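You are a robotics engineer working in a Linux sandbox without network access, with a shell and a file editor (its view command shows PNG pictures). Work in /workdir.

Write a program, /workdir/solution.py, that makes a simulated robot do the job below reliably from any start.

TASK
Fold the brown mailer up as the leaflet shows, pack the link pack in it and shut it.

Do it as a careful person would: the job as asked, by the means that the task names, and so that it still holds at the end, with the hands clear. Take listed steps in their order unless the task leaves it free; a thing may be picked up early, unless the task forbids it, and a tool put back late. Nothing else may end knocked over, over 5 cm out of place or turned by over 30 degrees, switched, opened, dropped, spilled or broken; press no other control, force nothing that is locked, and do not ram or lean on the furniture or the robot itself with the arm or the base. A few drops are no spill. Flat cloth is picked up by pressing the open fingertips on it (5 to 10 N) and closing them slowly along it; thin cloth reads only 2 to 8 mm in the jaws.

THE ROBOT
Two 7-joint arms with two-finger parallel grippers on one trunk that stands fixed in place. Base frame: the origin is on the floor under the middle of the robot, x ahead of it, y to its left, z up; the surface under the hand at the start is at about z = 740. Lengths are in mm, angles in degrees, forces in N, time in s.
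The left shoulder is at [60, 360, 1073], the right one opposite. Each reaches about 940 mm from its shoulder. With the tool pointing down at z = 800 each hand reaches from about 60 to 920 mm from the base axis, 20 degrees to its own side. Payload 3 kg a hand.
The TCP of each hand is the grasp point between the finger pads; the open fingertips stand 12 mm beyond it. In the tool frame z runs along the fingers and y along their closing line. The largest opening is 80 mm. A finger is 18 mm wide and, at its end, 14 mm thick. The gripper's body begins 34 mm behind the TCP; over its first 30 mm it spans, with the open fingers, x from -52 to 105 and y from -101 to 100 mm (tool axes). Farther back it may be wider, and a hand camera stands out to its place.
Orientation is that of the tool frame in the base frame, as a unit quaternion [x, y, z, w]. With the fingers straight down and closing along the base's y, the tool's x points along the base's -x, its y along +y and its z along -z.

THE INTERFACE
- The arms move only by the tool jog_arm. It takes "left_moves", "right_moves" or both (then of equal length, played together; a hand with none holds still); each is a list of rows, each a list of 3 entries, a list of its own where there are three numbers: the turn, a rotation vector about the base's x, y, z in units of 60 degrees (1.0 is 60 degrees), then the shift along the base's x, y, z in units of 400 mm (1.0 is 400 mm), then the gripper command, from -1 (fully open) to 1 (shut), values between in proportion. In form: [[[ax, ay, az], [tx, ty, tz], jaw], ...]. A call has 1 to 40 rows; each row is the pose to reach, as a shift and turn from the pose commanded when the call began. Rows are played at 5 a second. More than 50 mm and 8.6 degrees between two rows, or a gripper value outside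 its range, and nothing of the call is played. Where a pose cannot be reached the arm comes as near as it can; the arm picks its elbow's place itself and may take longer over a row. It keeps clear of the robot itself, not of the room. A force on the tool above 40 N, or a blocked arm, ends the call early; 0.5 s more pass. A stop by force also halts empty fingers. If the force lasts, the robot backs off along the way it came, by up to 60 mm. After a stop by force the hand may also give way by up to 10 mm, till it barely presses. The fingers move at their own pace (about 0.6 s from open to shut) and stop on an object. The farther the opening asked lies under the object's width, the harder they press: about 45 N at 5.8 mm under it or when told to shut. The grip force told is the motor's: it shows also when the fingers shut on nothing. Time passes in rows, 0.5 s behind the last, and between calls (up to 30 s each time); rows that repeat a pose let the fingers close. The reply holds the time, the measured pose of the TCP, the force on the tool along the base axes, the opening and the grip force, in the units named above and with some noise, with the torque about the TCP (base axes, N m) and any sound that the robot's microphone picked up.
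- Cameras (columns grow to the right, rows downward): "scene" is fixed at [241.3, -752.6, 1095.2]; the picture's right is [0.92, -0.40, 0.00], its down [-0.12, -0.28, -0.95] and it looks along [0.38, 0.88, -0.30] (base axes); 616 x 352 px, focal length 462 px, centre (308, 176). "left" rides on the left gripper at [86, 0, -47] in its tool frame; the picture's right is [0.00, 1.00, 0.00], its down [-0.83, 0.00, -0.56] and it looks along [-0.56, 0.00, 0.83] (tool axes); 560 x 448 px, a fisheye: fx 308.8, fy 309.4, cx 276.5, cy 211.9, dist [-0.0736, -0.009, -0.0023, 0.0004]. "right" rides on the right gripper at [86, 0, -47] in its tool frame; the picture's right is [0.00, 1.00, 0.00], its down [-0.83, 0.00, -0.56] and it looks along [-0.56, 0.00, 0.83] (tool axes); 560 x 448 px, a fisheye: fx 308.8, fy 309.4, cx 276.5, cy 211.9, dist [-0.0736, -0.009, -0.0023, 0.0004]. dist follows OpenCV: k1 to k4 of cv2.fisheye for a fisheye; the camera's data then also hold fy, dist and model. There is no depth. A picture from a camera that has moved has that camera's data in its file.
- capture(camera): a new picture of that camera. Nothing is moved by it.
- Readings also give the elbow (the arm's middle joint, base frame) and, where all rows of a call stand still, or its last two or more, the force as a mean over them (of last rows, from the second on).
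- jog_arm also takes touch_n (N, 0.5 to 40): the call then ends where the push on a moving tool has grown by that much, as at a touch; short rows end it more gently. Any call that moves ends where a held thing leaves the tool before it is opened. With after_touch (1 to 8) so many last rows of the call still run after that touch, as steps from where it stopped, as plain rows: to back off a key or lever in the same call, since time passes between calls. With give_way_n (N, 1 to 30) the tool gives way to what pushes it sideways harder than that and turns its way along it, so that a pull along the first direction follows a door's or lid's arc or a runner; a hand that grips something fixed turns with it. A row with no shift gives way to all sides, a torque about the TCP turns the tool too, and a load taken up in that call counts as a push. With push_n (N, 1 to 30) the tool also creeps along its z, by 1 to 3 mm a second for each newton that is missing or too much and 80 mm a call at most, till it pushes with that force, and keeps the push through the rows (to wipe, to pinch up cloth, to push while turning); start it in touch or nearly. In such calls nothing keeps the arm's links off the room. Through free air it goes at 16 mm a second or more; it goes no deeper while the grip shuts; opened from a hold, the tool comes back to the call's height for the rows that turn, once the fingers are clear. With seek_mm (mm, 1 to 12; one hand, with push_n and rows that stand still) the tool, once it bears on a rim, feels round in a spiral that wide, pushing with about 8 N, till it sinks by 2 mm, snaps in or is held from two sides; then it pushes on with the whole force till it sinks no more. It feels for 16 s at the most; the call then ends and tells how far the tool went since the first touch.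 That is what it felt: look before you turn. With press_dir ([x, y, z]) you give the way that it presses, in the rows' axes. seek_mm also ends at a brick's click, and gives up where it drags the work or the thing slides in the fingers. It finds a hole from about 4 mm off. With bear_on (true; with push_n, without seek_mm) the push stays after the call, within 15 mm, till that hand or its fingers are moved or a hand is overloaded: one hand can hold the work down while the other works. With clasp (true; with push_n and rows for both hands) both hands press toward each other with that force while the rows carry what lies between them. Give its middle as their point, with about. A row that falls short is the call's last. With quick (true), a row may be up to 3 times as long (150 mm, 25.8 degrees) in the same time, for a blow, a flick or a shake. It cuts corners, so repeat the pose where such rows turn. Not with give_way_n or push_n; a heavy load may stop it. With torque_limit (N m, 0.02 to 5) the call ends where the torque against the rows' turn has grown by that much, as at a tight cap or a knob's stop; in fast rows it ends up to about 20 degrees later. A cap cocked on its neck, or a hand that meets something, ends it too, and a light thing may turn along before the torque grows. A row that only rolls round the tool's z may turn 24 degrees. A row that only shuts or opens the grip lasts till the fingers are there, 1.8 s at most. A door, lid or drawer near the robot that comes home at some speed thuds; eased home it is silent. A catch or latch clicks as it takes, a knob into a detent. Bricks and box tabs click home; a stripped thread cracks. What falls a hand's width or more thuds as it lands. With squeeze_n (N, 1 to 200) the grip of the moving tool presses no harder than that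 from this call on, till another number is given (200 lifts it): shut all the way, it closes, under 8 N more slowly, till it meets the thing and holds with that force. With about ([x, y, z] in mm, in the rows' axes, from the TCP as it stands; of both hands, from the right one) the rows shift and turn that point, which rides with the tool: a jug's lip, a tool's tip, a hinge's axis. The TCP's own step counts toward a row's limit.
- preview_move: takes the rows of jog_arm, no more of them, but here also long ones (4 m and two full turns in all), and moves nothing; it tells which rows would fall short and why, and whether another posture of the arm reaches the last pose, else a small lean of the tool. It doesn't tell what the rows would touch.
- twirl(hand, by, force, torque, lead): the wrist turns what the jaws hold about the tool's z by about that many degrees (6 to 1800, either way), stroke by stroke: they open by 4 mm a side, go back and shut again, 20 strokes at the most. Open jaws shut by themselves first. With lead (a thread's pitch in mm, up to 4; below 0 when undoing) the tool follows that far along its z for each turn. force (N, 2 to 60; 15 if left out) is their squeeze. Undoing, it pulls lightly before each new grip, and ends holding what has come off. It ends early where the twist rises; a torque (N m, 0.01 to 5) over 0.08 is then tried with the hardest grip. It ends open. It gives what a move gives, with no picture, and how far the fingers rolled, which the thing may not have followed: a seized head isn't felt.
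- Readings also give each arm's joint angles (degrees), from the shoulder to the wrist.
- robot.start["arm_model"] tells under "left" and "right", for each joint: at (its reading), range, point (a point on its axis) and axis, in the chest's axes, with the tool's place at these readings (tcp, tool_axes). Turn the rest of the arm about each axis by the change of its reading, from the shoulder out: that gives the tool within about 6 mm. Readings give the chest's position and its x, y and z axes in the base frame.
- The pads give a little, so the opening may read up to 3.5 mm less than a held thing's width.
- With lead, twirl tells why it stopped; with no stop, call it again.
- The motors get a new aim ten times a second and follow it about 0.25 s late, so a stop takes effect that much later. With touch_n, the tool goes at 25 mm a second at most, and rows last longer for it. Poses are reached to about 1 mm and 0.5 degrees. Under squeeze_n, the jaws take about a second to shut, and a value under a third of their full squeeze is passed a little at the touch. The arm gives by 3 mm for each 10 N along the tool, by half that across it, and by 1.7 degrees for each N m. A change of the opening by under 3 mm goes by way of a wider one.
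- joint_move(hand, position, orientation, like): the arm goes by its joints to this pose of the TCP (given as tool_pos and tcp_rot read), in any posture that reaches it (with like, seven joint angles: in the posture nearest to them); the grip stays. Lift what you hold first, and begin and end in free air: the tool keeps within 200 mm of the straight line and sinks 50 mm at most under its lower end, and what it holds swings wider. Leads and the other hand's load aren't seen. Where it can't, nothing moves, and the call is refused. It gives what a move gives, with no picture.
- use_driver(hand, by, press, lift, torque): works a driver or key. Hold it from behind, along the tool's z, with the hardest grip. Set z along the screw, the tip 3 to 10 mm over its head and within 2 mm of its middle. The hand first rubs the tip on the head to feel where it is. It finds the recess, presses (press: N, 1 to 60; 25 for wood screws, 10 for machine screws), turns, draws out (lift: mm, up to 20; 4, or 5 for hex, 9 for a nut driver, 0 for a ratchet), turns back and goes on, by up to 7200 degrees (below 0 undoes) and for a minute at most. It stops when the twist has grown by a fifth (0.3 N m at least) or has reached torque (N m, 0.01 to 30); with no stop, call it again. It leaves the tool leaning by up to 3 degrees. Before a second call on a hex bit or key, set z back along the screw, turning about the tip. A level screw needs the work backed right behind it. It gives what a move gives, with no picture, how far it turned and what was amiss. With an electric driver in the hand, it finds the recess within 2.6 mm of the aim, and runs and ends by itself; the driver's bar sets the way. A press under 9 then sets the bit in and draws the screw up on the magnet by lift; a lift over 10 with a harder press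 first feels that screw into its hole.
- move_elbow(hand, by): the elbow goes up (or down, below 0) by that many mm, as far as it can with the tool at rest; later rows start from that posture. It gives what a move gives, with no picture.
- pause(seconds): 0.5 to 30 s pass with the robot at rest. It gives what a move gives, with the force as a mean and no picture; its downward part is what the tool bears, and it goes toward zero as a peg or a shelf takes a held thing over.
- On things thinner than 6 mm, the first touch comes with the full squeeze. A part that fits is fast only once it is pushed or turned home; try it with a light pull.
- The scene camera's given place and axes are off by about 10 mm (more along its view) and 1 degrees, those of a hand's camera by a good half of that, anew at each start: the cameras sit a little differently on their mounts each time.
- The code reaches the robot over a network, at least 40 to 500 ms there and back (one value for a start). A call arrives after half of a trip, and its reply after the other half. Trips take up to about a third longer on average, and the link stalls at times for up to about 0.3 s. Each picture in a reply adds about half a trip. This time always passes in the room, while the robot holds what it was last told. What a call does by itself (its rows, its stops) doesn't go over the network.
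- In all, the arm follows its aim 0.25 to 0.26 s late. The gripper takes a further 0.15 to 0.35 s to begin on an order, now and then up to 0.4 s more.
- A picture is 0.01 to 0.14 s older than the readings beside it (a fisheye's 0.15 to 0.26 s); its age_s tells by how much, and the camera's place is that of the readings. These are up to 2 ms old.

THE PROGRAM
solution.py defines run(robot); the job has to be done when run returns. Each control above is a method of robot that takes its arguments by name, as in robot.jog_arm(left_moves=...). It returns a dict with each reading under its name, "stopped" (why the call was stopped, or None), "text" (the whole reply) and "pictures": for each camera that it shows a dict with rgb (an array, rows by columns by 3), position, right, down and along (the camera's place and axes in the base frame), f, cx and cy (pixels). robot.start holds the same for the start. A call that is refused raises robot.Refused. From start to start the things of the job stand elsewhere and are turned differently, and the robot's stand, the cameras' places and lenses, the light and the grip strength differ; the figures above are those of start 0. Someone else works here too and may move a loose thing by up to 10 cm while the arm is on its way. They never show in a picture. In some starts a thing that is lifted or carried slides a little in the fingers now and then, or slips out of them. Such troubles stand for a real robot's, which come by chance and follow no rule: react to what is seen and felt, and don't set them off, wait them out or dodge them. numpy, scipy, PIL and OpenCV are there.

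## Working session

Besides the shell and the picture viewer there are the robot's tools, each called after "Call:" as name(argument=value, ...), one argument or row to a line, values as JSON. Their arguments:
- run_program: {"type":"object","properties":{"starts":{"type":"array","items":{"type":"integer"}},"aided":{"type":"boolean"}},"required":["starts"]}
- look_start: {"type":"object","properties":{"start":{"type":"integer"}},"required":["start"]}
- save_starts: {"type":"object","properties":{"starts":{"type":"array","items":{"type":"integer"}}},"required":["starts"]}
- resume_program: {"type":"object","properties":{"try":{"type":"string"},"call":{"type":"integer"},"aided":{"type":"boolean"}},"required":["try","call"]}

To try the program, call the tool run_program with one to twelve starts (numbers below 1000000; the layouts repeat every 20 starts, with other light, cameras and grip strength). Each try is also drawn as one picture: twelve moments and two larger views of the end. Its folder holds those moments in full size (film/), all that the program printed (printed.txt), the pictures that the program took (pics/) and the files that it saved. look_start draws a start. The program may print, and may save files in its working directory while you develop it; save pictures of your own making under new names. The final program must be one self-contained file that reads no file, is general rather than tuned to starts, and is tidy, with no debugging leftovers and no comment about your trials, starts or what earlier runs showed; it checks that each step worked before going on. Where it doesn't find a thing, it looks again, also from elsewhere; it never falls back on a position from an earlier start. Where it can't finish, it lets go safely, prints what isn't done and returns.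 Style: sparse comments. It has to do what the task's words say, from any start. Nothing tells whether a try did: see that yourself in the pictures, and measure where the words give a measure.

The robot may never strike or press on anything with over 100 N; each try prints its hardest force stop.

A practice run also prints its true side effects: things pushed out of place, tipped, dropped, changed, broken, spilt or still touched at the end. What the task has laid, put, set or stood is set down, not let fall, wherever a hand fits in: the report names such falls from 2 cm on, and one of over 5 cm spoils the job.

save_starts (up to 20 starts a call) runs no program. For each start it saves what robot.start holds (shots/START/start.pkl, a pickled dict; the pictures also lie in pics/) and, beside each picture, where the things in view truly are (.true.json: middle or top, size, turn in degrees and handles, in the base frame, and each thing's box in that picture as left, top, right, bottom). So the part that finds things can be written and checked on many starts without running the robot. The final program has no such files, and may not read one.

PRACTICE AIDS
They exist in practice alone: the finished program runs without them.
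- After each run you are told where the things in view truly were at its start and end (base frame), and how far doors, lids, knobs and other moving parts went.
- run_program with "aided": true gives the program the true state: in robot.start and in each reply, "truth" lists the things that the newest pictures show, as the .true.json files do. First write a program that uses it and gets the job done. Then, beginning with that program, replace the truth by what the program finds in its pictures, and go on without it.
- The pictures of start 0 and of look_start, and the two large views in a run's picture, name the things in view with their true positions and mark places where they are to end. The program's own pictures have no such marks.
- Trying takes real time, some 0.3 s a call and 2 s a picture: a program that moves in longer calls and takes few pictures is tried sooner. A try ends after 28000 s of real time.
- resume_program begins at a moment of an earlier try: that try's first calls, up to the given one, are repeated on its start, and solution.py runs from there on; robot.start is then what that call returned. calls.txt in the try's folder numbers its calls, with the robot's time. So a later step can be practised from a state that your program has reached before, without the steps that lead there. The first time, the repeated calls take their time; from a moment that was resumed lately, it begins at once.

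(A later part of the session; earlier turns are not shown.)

```bash
cd /workdir && ls && ls dev && wc -l dev/*.py
```

```text
__pycache__
clr
dev
lg
lq
mk
mont
pics
runs
shots
solution.py
start0
view
bl.py
c1.py
c2.py
c3.py
c4.py
cam.py
chk.py
core.py
core_old.py
dbg.py
e1.py
e10.py
e11.py
e12.py
e13.py
e14.py
e15.py
e16.py
e17.py
e18.py
e19.py
e2.py
e20.py
e21.py
e22.py
e23.py
e3.py
e4.py
e5.py
e6.py
e7.py
e8.py
e9.py
handview.py
lay.py
lib0.py
model.py
ov0.png
ov1.png
overview.py
s1.py
s2.py
s3.py
s4.py
t.png
t2.png
tmp.py
   12 dev/bl.py
   28 dev/c1.py
   14 dev/c2.py
   18 dev/c3.py
   10 dev/c4.py
   16 dev/cam.py
   15 dev/chk.py
  282 dev/core.py
  212 dev/core_old.py
   30 dev/dbg.py
   23 dev/e1.py
   20 dev/e10.py
   19 dev/e11.py
    5 dev/e12.py
   15 dev/e13.py
    4 dev/e14.py
    5 dev/e15.py
    7 dev/e16.py
    3 dev/e17.py
   12 dev/e18.py
    8 dev/e19.py
   20 dev/e2.py
    8 dev/e20.py
   10 dev/e21.py
   14 dev/e22.py
    3 dev/e23.py
   31 dev/e3.py
   20 dev/e4.py
    8 dev/e5.py
   19 dev/e6.py
    9 dev/e7.py
   31 dev/e8.py
   26 dev/e9.py
   18 dev/handview.py
   24 dev/lay.py
   71 dev/lib0.py
  149 dev/model.py
   13 dev/overview.py
  123 dev/s1.py
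   32 dev/s2.py
   66 dev/s3.py
   95 dev/s4.py
    2 dev/tmp.py
 1550 total
```

```bash
cd /workdir && cat dev/core.py
```

```text
import re
from collections import namedtuple

import cv2
import numpy as np
from scipy.spatial.transform import Rotation as Rot

TABLE = 740.0
TIP = 12.3
SIDE = {'left': 1, 'right': -1}
OTHER = {'left': 'right', 'right': 'left'}
OUTBOARD = {'left': 505, 'right': 700}

# az: heading of the hand's camera side; lean: fingers point that way; cant: tilt along the closing line
Pose = namedtuple('Pose', 'p az lean cant w')


class Trouble(Exception):
    pass


def vec(*a):
    return np.array(a, float)


def sin(a):
    return np.sin(np.radians(a))


def cos(a):
    return np.cos(np.radians(a))


def wrap(a):
    return (a + 180) % 360 - 180


def span(a, b, step):
    return np.linspace(a, b, int(abs(b - a) / step + 0.999) + 1)


def turn(q):
    return Rot.from_euler('ZYX', [q.az, -q.lean, 180 + q.cant], degrees=True)


def posed(p, R, near, w):
    az, lean, cant = R.as_euler('ZYX', degrees=True)
    return Pose(p, near + wrap(az - near), -lean, wrap(cant - 180), w)


def mix(a, b, k):
    return Pose(*(u + (v - u) * k for u, v in zip(a[:4], b)), b.w)


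def moved(q, d):
    return q._replace(p=q.p + d)


def raised(q, height):
    return moved(q, vec(0, 0, max(0, TABLE + height - q.p[2])))


def backed(q, by):
    return moved(q, turn(q).apply([0, 0, -by]))


def about(q, point, axis, angle):
    """The pose q turned about a line."""
    R = Rot.from_rotvec(axis * angle, degrees=True)
    return posed(point + R.apply(q.p - point), R * turn(q), q.az, q.w)


def path(a, way, step=30, swing=7):
    out = []
    for b in way:
        b = b._replace(az=a.az + wrap(b.az - a.az))
        angle = np.linalg.norm(vec(*b[1:4]) - a[1:4])
        n = max(1, int(max(np.linalg.norm(b.p - a.p) / step, angle / swing) + 0.999))
        out += [mix(a, b, k / n) for k in range(1, n + 1)]
        a = b
    return out


class Frame:
    """Axes on the table; for the mailer x runs along its front and y toward the lid."""

    def __init__(self, x, y, yaw):
        self.c, self.yaw, self.R = vec(x, y, TABLE), yaw, Rot.from_euler('z', yaw, degrees=True)

    def at(self, *p):
        return self.c + self.R.apply(vec(*p))

    def dir(self, *d):
        return self.R.apply(vec(*d))

    def local(self, p):
        return (p - self.c) @ self.R.as_matrix()

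    def pose(self, p, az, lean=0, cant=0, w=0, off=(0, 0, TIP)):
        """The pose that puts the tool's point off at p."""
        q = Pose(self.at(*p), az + self.yaw, lean, cant, w)
        return moved(q, -turn(q).apply(off))


class Room:
    """What the arms and the card have to keep clear of."""

    def __init__(self):
        self.edge, self.leaflet, self.pack = None, None, None

    def gap(self, p):
        gap = np.full(p.shape[:-1], 1e3)
        if self.leaflet:
            x, y, z = np.moveaxis(self.leaflet.local(p), -1, 0)
            gap = np.max([z * cos(54) - y * sin(54), abs(x) - 215, z - 270], axis=0)
        if self.pack:
            gap = np.minimum(gap, np.linalg.norm(np.maximum(abs(self.pack.local(p)) - (48, 26, 30), 0), axis=-1))
        return gap


class Chain:
    """Kinematics of one arm, for many postures at once."""
    HAND = np.array([(0, 75, -65), (0, -75, -65), (0, 0, -65), (92, 0, -56), (0, 0, -140), (0, 0, -215)], float)
    RADII = vec(38, 38, 50, 22, 60, 62, 75, 85, 100)

    def __init__(self, h, start):
        m = start['arm_model'][h]
        chest, axes = vec(*start['chest position']), np.array(start['chest axes'])
        self.h, self.at = h, vec(*m['at'])
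        self.points, self.tcp = chest + np.array(m['point']) @ axes, chest + vec(*m['tcp']) @ axes
        self.axes, self.tool = np.array(m['axis']) @ axes, (np.array(m['tool_axes']) @ axes).T
        self.low, self.high = np.array(m['range']).T

    def forward(self, q):
        R, t, axes, points = np.tile(np.eye(3), (len(q), 1, 1)), np.zeros((len(q), 3)), [], []
        for a, p, by in zip(self.axes, self.points, (q - self.at).T):
            axes.append(R @ a)
            points.append(R @ p + t)
            R = R @ Rot.from_rotvec(np.outer(by, a), degrees=True).as_matrix()
            t = points[-1] - R @ p
        return R @ self.tcp + t, R @ self.tool, np.stack(axes, 1), np.stack(points, 1)

    def strain(self, q):
        return abs(2 * q - self.low - self.high) / (self.high - self.low)

    def solve(self, q, pose, rounds, free=1):
        """Least joint motion toward the pose, as the arm makes it in a jog; also gives what is left."""
        for _ in range(rounds):
            p, R, axes, points = self.forward(q)
            e = np.c_[(pose.p - p) / 300, (turn(pose) * Rot.from_matrix(R).inv()).as_rotvec()]
            left = np.linalg.norm(e, axis=1, keepdims=True)
            J = np.concatenate([np.cross(axes, p[:, None] - points) / 300, axes], 2)
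            WJ = J * (free / (1 + 20 * self.strain(q) ** 12))[..., None]
            e = e * 0.4 / np.maximum(left, 0.4)
            step = WJ @ np.linalg.solve(J.transpose(0, 2, 1) @ WJ + 1e-4 * np.eye(6), e[..., None])
            q = np.clip(q + np.degrees(step[..., 0]), self.low, self.high)
        return q, left[:, 0]

    def balls(self, q):
        p, R, _, points = self.forward(q)
        elbow, wrist = points[:, 3], points[:, 5]
        return np.concatenate([p[:, None] + self.HAND @ R.transpose(0, 2, 1), np.stack([wrist, (wrist + elbow) / 2, elbow], 1)], 1)

    def room_left(self, q, room):
        c = self.balls(q)
        return (np.minimum(room.gap(c), OUTBOARD[self.h] - c[..., 1] * SIDE[self.h]) - self.RADII).min(1)

    def cost(self, q, room):
        elbow = self.forward(q)[3][:, 3, 1] * SIDE[self.h]
        return ((self.strain(q) ** 8).sum(1) + (np.maximum(25 - q[:, 5], 0) / 25) ** 2 + ((elbow - 335 + 25 * SIDE[self.h]) / 200) ** 2
                + np.maximum(3 - self.room_left(q, room), 0))

    def posture(self, way, room):
        """The posture at the first pose from which the whole way is easiest, with its cost and all postures on the way."""
        x, y = (way[0].p - self.points[0])[:2]
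        bearing = -SIDE[self.h] * np.degrees(np.arctan2(y, x))
        q = np.array([(bearing - c, 25, c, 125, e, 45, g) for c in (-30, -15, 0, 15, 30, 45) for e in (-70, 0, 70) for g in (-150, -45, 60)])
        q, left = self.solve(q, way[0], 25, vec(1, 1, 0, 1, 1, 1, 1))
        cost, trail = self.cost(q, room) + 1e3 * left, [q]
        for pose in path(way[0], way[1:], 50, 14):
            q, left = self.solve(q, pose, 4)
            cost = np.maximum(cost, self.cost(q, room) + 1e3 * left)
            trail.append(q)
        return cost.min(), np.array(trail)[:, cost.argmin()]


class Arms:
    def __init__(self, robot):
        self.robot, self.r, self.cmd, self.room, self.heard = robot, robot.start, {}, Room(), ''
        self.chain = {h: Chain(h, robot.start) for h in SIDE}
        for h in SIDE:
            self.sync(h)

    def place(self, h):
        return vec(*self.r[h + '_tool_pos'])

    def point(self, h, off=(0, 0, TIP)):
        return self.place(h) + Rot.from_quat(self.r[h + '_tcp_rot']).apply(off)

    def force(self, h):
        return vec(*self.r[h + '_ft_force'])

    def width(self, h):
        return self.r[h + '_grip_width']

    def joints(self, h):
        return vec(*self.r[h + '_joint angles'])

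    def sync(self, h):
        old = self.cmd.get(h)
        w = old.w if old else 0 if self.r[h + '_grasp_force'] > 5 else self.width(h)
        self.cmd[h] = posed(self.place(h), Rot.from_quat(self.r[h + '_tcp_rot']), old.az if old else 180, w)

    def call(self, name, **kw):
        self.r = getattr(self.robot, name)(**kw)
        self.heard += ' '.join(re.findall(r'heard:.*', self.r['text']))
        return self.r['stopped']

    def rows(self, h, poses):
        a = self.cmd[h]
        back, last, out = turn(a).inv(), np.zeros(3), []
        for b in poses:
            v = (turn(b) * back).as_rotvec(degrees=True)
            last = min(v, v * (1 - 360 / max(np.linalg.norm(v), 1e-6)), key=lambda u: np.linalg.norm(u - last))
            out.append([(last / 60).tolist(), ((b.p - a.p) / 400).tolist(), float(np.clip(1 - b.w / 40, -1, 1))])
        return out

    def play(self, h, poses, **kw):
        """Returns why the rows were stopped, if they were."""
        while poses:
            stopped = self.call('jog_arm', **{h + '_moves': self.rows(h, poses[:40])}, **kw)
            self.cmd[h] = poses[:40][-1]
            if stopped:
                self.sync(h)
                if 'left the tool' not in stopped:
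                    return stopped
            poses = poses[int(re.search(r'row (\d+)', stopped).group(1)) if stopped else 40:]

    def go(self, h, *way, step=30, swing=7, **kw):
        return self.play(h, path(self.cmd[h], way, step, swing), **kw)

    def shift(self, h, d, **kw):
        return self.go(h, moved(self.cmd[h], d), **kw)

    def grip(self, h, w, **kw):
        return self.play(h, [self.cmd[h]._replace(w=w)], **kw)

    def stay(self, h, n=3, **kw):
        return self.play(h, [self.cmd[h]] * n, **kw)

    def rise(self, h, height):
        if self.cmd[h].p[2] < TABLE + height - 1:
            self.go(h, raised(self.cmd[h], min(height, self.cmd[h].p[2] - TABLE + 15)), raised(self.cmd[h], height), step=40)
        self.sync(h)

    def fly(self, h, *way):
        """Goes by the joints to the first pose, in the posture that suits the rest."""
        cost, trail = self.chain[h].posture(way, self.room)
        if cost > 6:
            raise Trouble('the %s arm cannot reach' % h)
        if self.call('joint_move', hand=h, position=way[0].p.tolist(), orientation=turn(way[0]).as_quat().tolist(), like=trail[0].tolist()):
            raise Trouble('the %s arm was stopped on its way' % h)
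        self.cmd[h] = way[0]._replace(w=self.cmd[h].w)
        self.sync(h)

    def travel(self, h, goal, *then, height=130):
        self.rise(h, height)
        self.fly(h, raised(goal, height), goal, *then)
        self.go(h, raised(goal, height), goal, step=40)

    def park(self, h, height=170):
        self.rise(h, height)
        self.fly(h, Pose(vec(430, 360 * SIDE[h] - 30, TABLE + 280), 180, 0, 0, 0))

    def bear(self, h, force):
        self.shift(h, vec(0, 0, -15), touch_n=3, step=2)
        self.stay(h, 5, push_n=force, bear_on=True, press_dir=[0, 0, -1])
        self.sync(h)

    def let_go(self, h, w=36, back=45):
        self.grip(h, w)
        self.go(h, backed(self.cmd[h], back), step=15)
```

```bash
cd /workdir && for f in s1 s2 s3; do echo "#### $f"; cat dev/$f.py; done
```

```text
#### s1
def wall_point(a, r, s=-1):
    """y and z of a point on the outside of the front (s=-1) or back wall, raised by a."""
    return s * (51.5 + r * cos(a) + 1.5 * sin(a)), 1.5 + r * sin(a) - 1.5 * cos(a)


def front_poses(B, x, k):
    """Holder, lifter and pusher for the front wall; k is 1 with the lifter's camera over the blank."""
    edge, lean = (9 * k, 0, TIP), 42 if k > 0 else -20
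    hold = B.pose((-x, 22, 10), -90, 42, w=80, off=(-9, 0, TIP))

    def lift(y, z):
        return B.pose((x, y, z), 90 * k, -k, off=edge)

    def push(a):
        if a < 90 - abs(lean):
            return B.pose((x, *wall_point(a, 48)), 90 * k, lean, off=(9 * k, 0, TIP - 13))
        return B.pose((x, *wall_point(a, 37)), 90 * k, lean, off=(9 * k * np.clip((180 - abs(lean) - a) / 8, -1, 1), 0, TIP))
    return hold, lift, push


def prise(A, h, inward, radius, force, angle):
    """Presses the fingertip against the edge of a flat panel and takes the edge up by friction."""
    step = inward * 8
    for _ in range(7):
        A.shift(h, step, step=1.2)
        A.stay(h)
        push, sink = -A.force(h) @ inward, A.force(h)[2]; log('   N',push,A.force(h),A.point(h)[2],angles())
        if push > force - 2:
            break
        more = min(force - push, 7)
        step = inward * more / 2.2 + vec(0, 0, np.clip(0.3 * (sink + 1) if push > 3 else 0, -1.5, 1.5))
    else:
        raise Trouble('the edge gives no hold')
    q, give = A.cmd[h], force / 2.1
    A.go(h, *[q._replace(p=q.p + inward * (radius - give) * (1 - cos(a)) + vec(0, 0, (radius - 0.6 * give) * sin(a)))
              for a in span(0, angle, 2)])


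def overbend(A, B, h, s, pose, goal=155.5):
    """Presses a wall on until it really lies at goal; it then springs back to about upright."""
    a = 154
    for _ in range(6):
        A.go(h, pose(a), step=1.5)
        A.stay(h)
        edges = [B.local(A.point(h, (e, 0, TIP))) for e in (-9, 9)]
        bent = max(np.degrees(np.arctan2(z - 1.5, s * y - 51.5) + 1.5 / np.hypot(z - 1.5, s * y - 51.5)) for _, y, z in edges); show(A,f'over {a:.0f} {bent:.1f}',B,h)
        if bent > goal - 1 or np.linalg.norm(A.force(h)) > 27:
            break
        a += min(0.9 * (goal - bent), 5)


def raise_front(A, B):
    plans = []
    for h in SIDE:
        for x in (25, -25):
            for k in (1, -1):
                hold, lift, push = front_poses(B, x, k)
                apart = (lift(-100, 0).p - hold.p)[1] * SIDE[h]
                worst = max(strain(h, lift(-100, 0)), strain(h, push(140)), strain(OTHER[h], hold), 100)
                plans.append((worst - apart, h, x, k))
    for _, h, x, k in sorted(plans):
        g, (hold, lift, push) = OTHER[h], front_poses(B, x, k)
        way = A.route(h, lift(-125, 40), 130)
        way += [q._replace(az=way[-1].az) for q in (lift(-100, 0), lift(-70, 40), push(30), push(90), push(150))]
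        ok = A.can({g: A.route(g, hold, 130), h: way})
        log('plan', round(_), h, x, k, ok)
        if ok:
            break
    else:
        raise Trouble('the front wall is out of reach')
    A.travel(g, hold)
    A.travel(h, lift(-125, 40))
    A.go(h, lift(-105, 2))
    A.shift(h, vec(0, 0, -5), touch_n=1.5, step=0.3); show(A,'table',B,h)
    A.shift(h, vec(0, 0, 0.5))
    A.bear(g, 29); show(A,'hold',B,g)
    prise(A, h, B.dir(0, 1, 0), 48, 19, 55)
    show(A,'lifted',B,h,g)
    A.shift(h, B.dir(0, -35, 0), step=6)
    start = push(25)
    A.go(h, start._replace(p=start.p + B.dir(0, -15, 0)), start, *map(push, span(30, 120, 5))); show(A,'120',B,h)
    A.go(h, *map(push, span(123, 143, 4)))
    overbend(A, B, h, -1, push)
    A.go(h, *map(push, span(146, 74, 3.5)))
    A.park(h)
    A.park(g); show(A,'front done')


def pinch_pose(B, x, az, w=0, tilt=3, lean=0):
    """Fingers astride the front wall, which leans out by tilt."""
    return about(B.pose((x, -51.5, 22 - lean / 5), az, lean, w=w), B.at(0, -51.5, 1.5), B.dir(1, 0, 0), tilt)


def between(B, stations):
    frames, last = [B], vec(*B.c[:2], B.yaw)
    for s in stations:
        s = vec(s[0], s[1], last[2] + wrap(s[2] - last[2]))
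        n = int(max(np.linalg.norm((s - last)[:2]) / 20, abs(s[2] - last[2]) / 5)) + 1
        frames += [Frame(*(last + (s - last) * i / n)) for i in range(1, n + 1)]
        last = s
    return frames


def carry(A, B, stations, h, x=0, azs=(180, 0), lean=0):
    """Takes the blank by its front wall and slides it through the stations (x, y, yaw)."""
    frames, plans = between(B, stations), []
    for az in azs:
        way = [pinch_pose(F, x, az, lean=lean) for F in frames]
        mid = way[len(way) // 2]
        way = [q._replace(az=q.az + wound(h, mid) - twist(h, mid)) for q in way]
        plans.append((max(abs(twist(h, q)) for q in way) - 0.2 * az, way))
    way = min(plans, key=lambda p: p[0])[1]
    first = way[0]._replace(w=36)
    A.travel(h, first._replace(p=first.p + turn(*first[1:4]).apply([0, 0, -45])), 130, first.az)
    A.go(h, first, step=15)
    A.grip(h, 0, squeeze_n=40); show(A,'pinch',B,h)
    A.go(h, *way); show(A,'carried',frames[-1],h)
    return frames[-1]


def let_go(A, h, w=36, back=45):
    A.grip(h, w)
    A.shift(h, turn(*A.cmd[h][1:4]).apply([0, 0, -back]), step=15)
#### s2
def raise_back(A, B):
    """The left hand has the front wall; the lid lies to the right."""
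    edge = (9, 0, TIP)

    def under(a, r, lean):
        y, z = wall_point(a, r, 1)
        off = 9 * abs(sin(a + lean))
        return B.pose((0, y + off * sin(a), z - off * cos(a)), -90, lean)
    low = A.cmd['left']
    high = about(low, B.at(0, -51.5, 0), B.dir(1, 0, 0), 25)
    high = high._replace(p=high.p + vec(0, 0, 50))
    A.travel('right', B.pose((0, 275, 16), -90, 50, off=edge))
    A.go('left', high, step=5, swing=3); A.stay('left'); A.robot.capture(camera='scene'); show(A,'tilted',B,'left'); log(TRUTH['tuck flap']['centre'])
    A.go('right', B.pose((0, 234, 16), -90, 50, off=edge), step=10)
    A.go('left', low, step=5, swing=3); show(A,'lowered',B,'left','right')
    let_go(A, 'left'); show(A,'free',B,'left','right'); log(TRUTH['tuck flap']['centre'])
    A.travel('left', B.pose((0, -15, 20), -90, w=60), 90)
    A.shift('left', vec(0, 0, -8))
    A.bear('left', 20); show(A,'hold',B,'left','right')
    A.go('right', *[under(a, 180, 50) for a in (15, 25, 35, 42)], step=10); show(A,1,B,'right')
    A.go('right', under(25, 180, 55), under(14, 178, 58), under(14, 150, 58), step=10); show(A,'u',B,'right')
    A.go('right', *[under(a, 150 + a / 20, 58) for a in span(20, 80, 10)], step=10); show(A,2,B,'right')
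    A.go('right', under(55, 154, 60), under(35, 154, 64), B.pose((0, 200, 40), -90, 68), B.pose((0, 157, 42), -90, 70), step=10); show(A,'u',B,'right')
    A.travel('left', B.pose((164, 0, 10), 0, -13, w=56), 90)
    A.bear('left', 28); show(A,'hold',B,'left','right')
    A.go('right', *[under(a, 114, 70) for a in span(40, 100, 15)], step=10); show(A,3,B,'right')
    A.go('right', *[under(*u) for u in ((110, 100, 70), (118, 70, 65), (124, 46, 60), (135, 48, 52))], step=10); show(A,4,B,'right')
    overbend(A, B, 'right', 1, lambda a: under(a, 48, 50))
    A.go('right', *[under(a, 46, np.interp(a, (105, 135), (68, 50))) for a in span(146, 74, 3)])
    A.shift('right', B.dir(0, 60, 0))
    A.park('right')
    A.park('left'); show(A,'back done')
#### s3
def side_of(B, h):
    return 1 if B.dir(1, 0, 0)[1] * SIDE[h] > 0 else -1


def ear_pose(B, s, t, x, u, w=32):
    """The inner pad lies u inside the wall that carries the ear."""
    return B.pose((s * x, t * (57 - u + w / 2), 34), 90 + 90 * s, 68, w=w)


def fold_ears(A, B, h):
    """The inner finger goes round each ear and squeezes it against its wall."""
    s = side_of(B, h)
    A.travel(h, ear_pose(B, s, 1, 150, -50), 100)
    for t, give in ((1, 7), (-1, 0)):
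        A.go(h, ear_pose(B, s, t, 150, -50), ear_pose(B, s, t, 114, -50), step=15)
        for x, u in ((118, -10), (113, 9), (99, 23), (86, 27), (80, 20 - give), (66, 20 - give)):
            A.go(h, ear_pose(B, s, t, x, u), step=5); show(A,'ear',B,h)
        A.grip(h, 9); A.stay(h); show(A,'squeezed',B,h)
        A.grip(h, 32)
        A.go(h, ear_pose(B, s, t, 80, 20 - give), ear_pose(B, s, t, 150, 15), step=15); show(A,'out',B,h)
    A.go(h, ear_pose(B, s, 1, 160, -70), ear_pose(B, s, 1, 72, -70), step=20)
    A.go(h, ear_pose(B, s, 1, 72, -9), step=6); show(A,'upright',B,h)
    A.go(h, ear_pose(B, s, 1, 72, -20), step=2); show(A,'upright',B,h)
    A.go(h, ear_pose(B, s, 1, 100, -40), ear_pose(B, s, 1, 170, -40), step=20); show(A,'upright',B,h)


def flap_pose(B, s, a, r, lean, y=-25):
    off = 1.5 + 9 * abs(sin(a + lean))
    return B.pose((s * (83.3 + r * cos(a) + off * sin(a)), y, 1.5 + r * sin(a) - off * cos(a)), 90 + 90 * s, lean)


def astride(B, s, x, z, cant, w=30):
    """The outer pad's tip lies at x, z."""
    return B.pose((s * x, -3, z), -90, 0, -s * cant, w, off=(0, -s * w / 2, TIP))


def roll_side(A, B, h):
    g, s = OTHER[h], side_of(B, h)
    low = A.cmd[g]
    high = about(low, B.at(0, -51.5, 0), B.dir(1, 0, 0), 14)
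    az, edge = 90 + 90 * s, (9, 0, TIP)
    A.travel(h, B.pose((s * 215, -25, 16), az, 50, off=edge), 40)
    A.go(g, high._replace(p=high.p + vec(0, 0, 30)), step=5, swing=3); show(A,'tilted',B,g)
    A.go(h, B.pose((s * 174, -25, 16), az, 50, off=edge), step=10)
    A.go(g, low._replace(p=low.p - vec(0, 0, 3)), step=5, swing=3); show(A,'lowered',B,g,h)
    for a, r in ((20, 90), (35, 85), (50, 70), (65, 50), (80, 42), (88, 42)):
        A.go(h, flap_pose(B, s, a, r, 50), step=8); A.stay(h); show(A,a,B,h,g)
    A.go(h, flap_pose(B, s, 45, 55, 50), flap_pose(B, s, 15, 120, 50), step=12); show(A,'left',B,h)
    A.go(h, astride(B, s, 235, 32, 34), step=15)
    A.sync(h)
    for x, z in ((202, 31), (182, 39), (164, 53), (136, 63), (105, 62), (92, 52), (86, 37)):
        A.go(h, astride(B, s, x, z, 34), step=6); show(A,'roll',B,h,g)
    let_go(A, g)
    A.park(g); show(A,'free',B,h)
    for z, cant in ((34, 24), (33, 12), (30, 0), (19, 0), (11, 0)):
        A.go(h, astride(B, s, 85.5, z, cant), step=3, swing=3); show(A,'roll',B,h)
    seat(A, B, h)


def seat(A, B, h):
    s = side_of(B, h)
    for w in (25, 20, 15, 10.5, 3):
        A.play({h: [astride(B, s, 85, 11, 0, w if w > 3 else 10)._replace(w=w)] * 3}, squeeze_n=45); show(A,'shut',B,h)
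    A.stay(h, 4, squeeze_n=7); show(A,'light',B,h); log(A.r[h+'_grasp_force'])
    A.stay(h, 8, push_n=26); A.sync(h); show(A,'down',B,h)
    let_go(A, h, 40, 60); show(A,'done',B,h)
```

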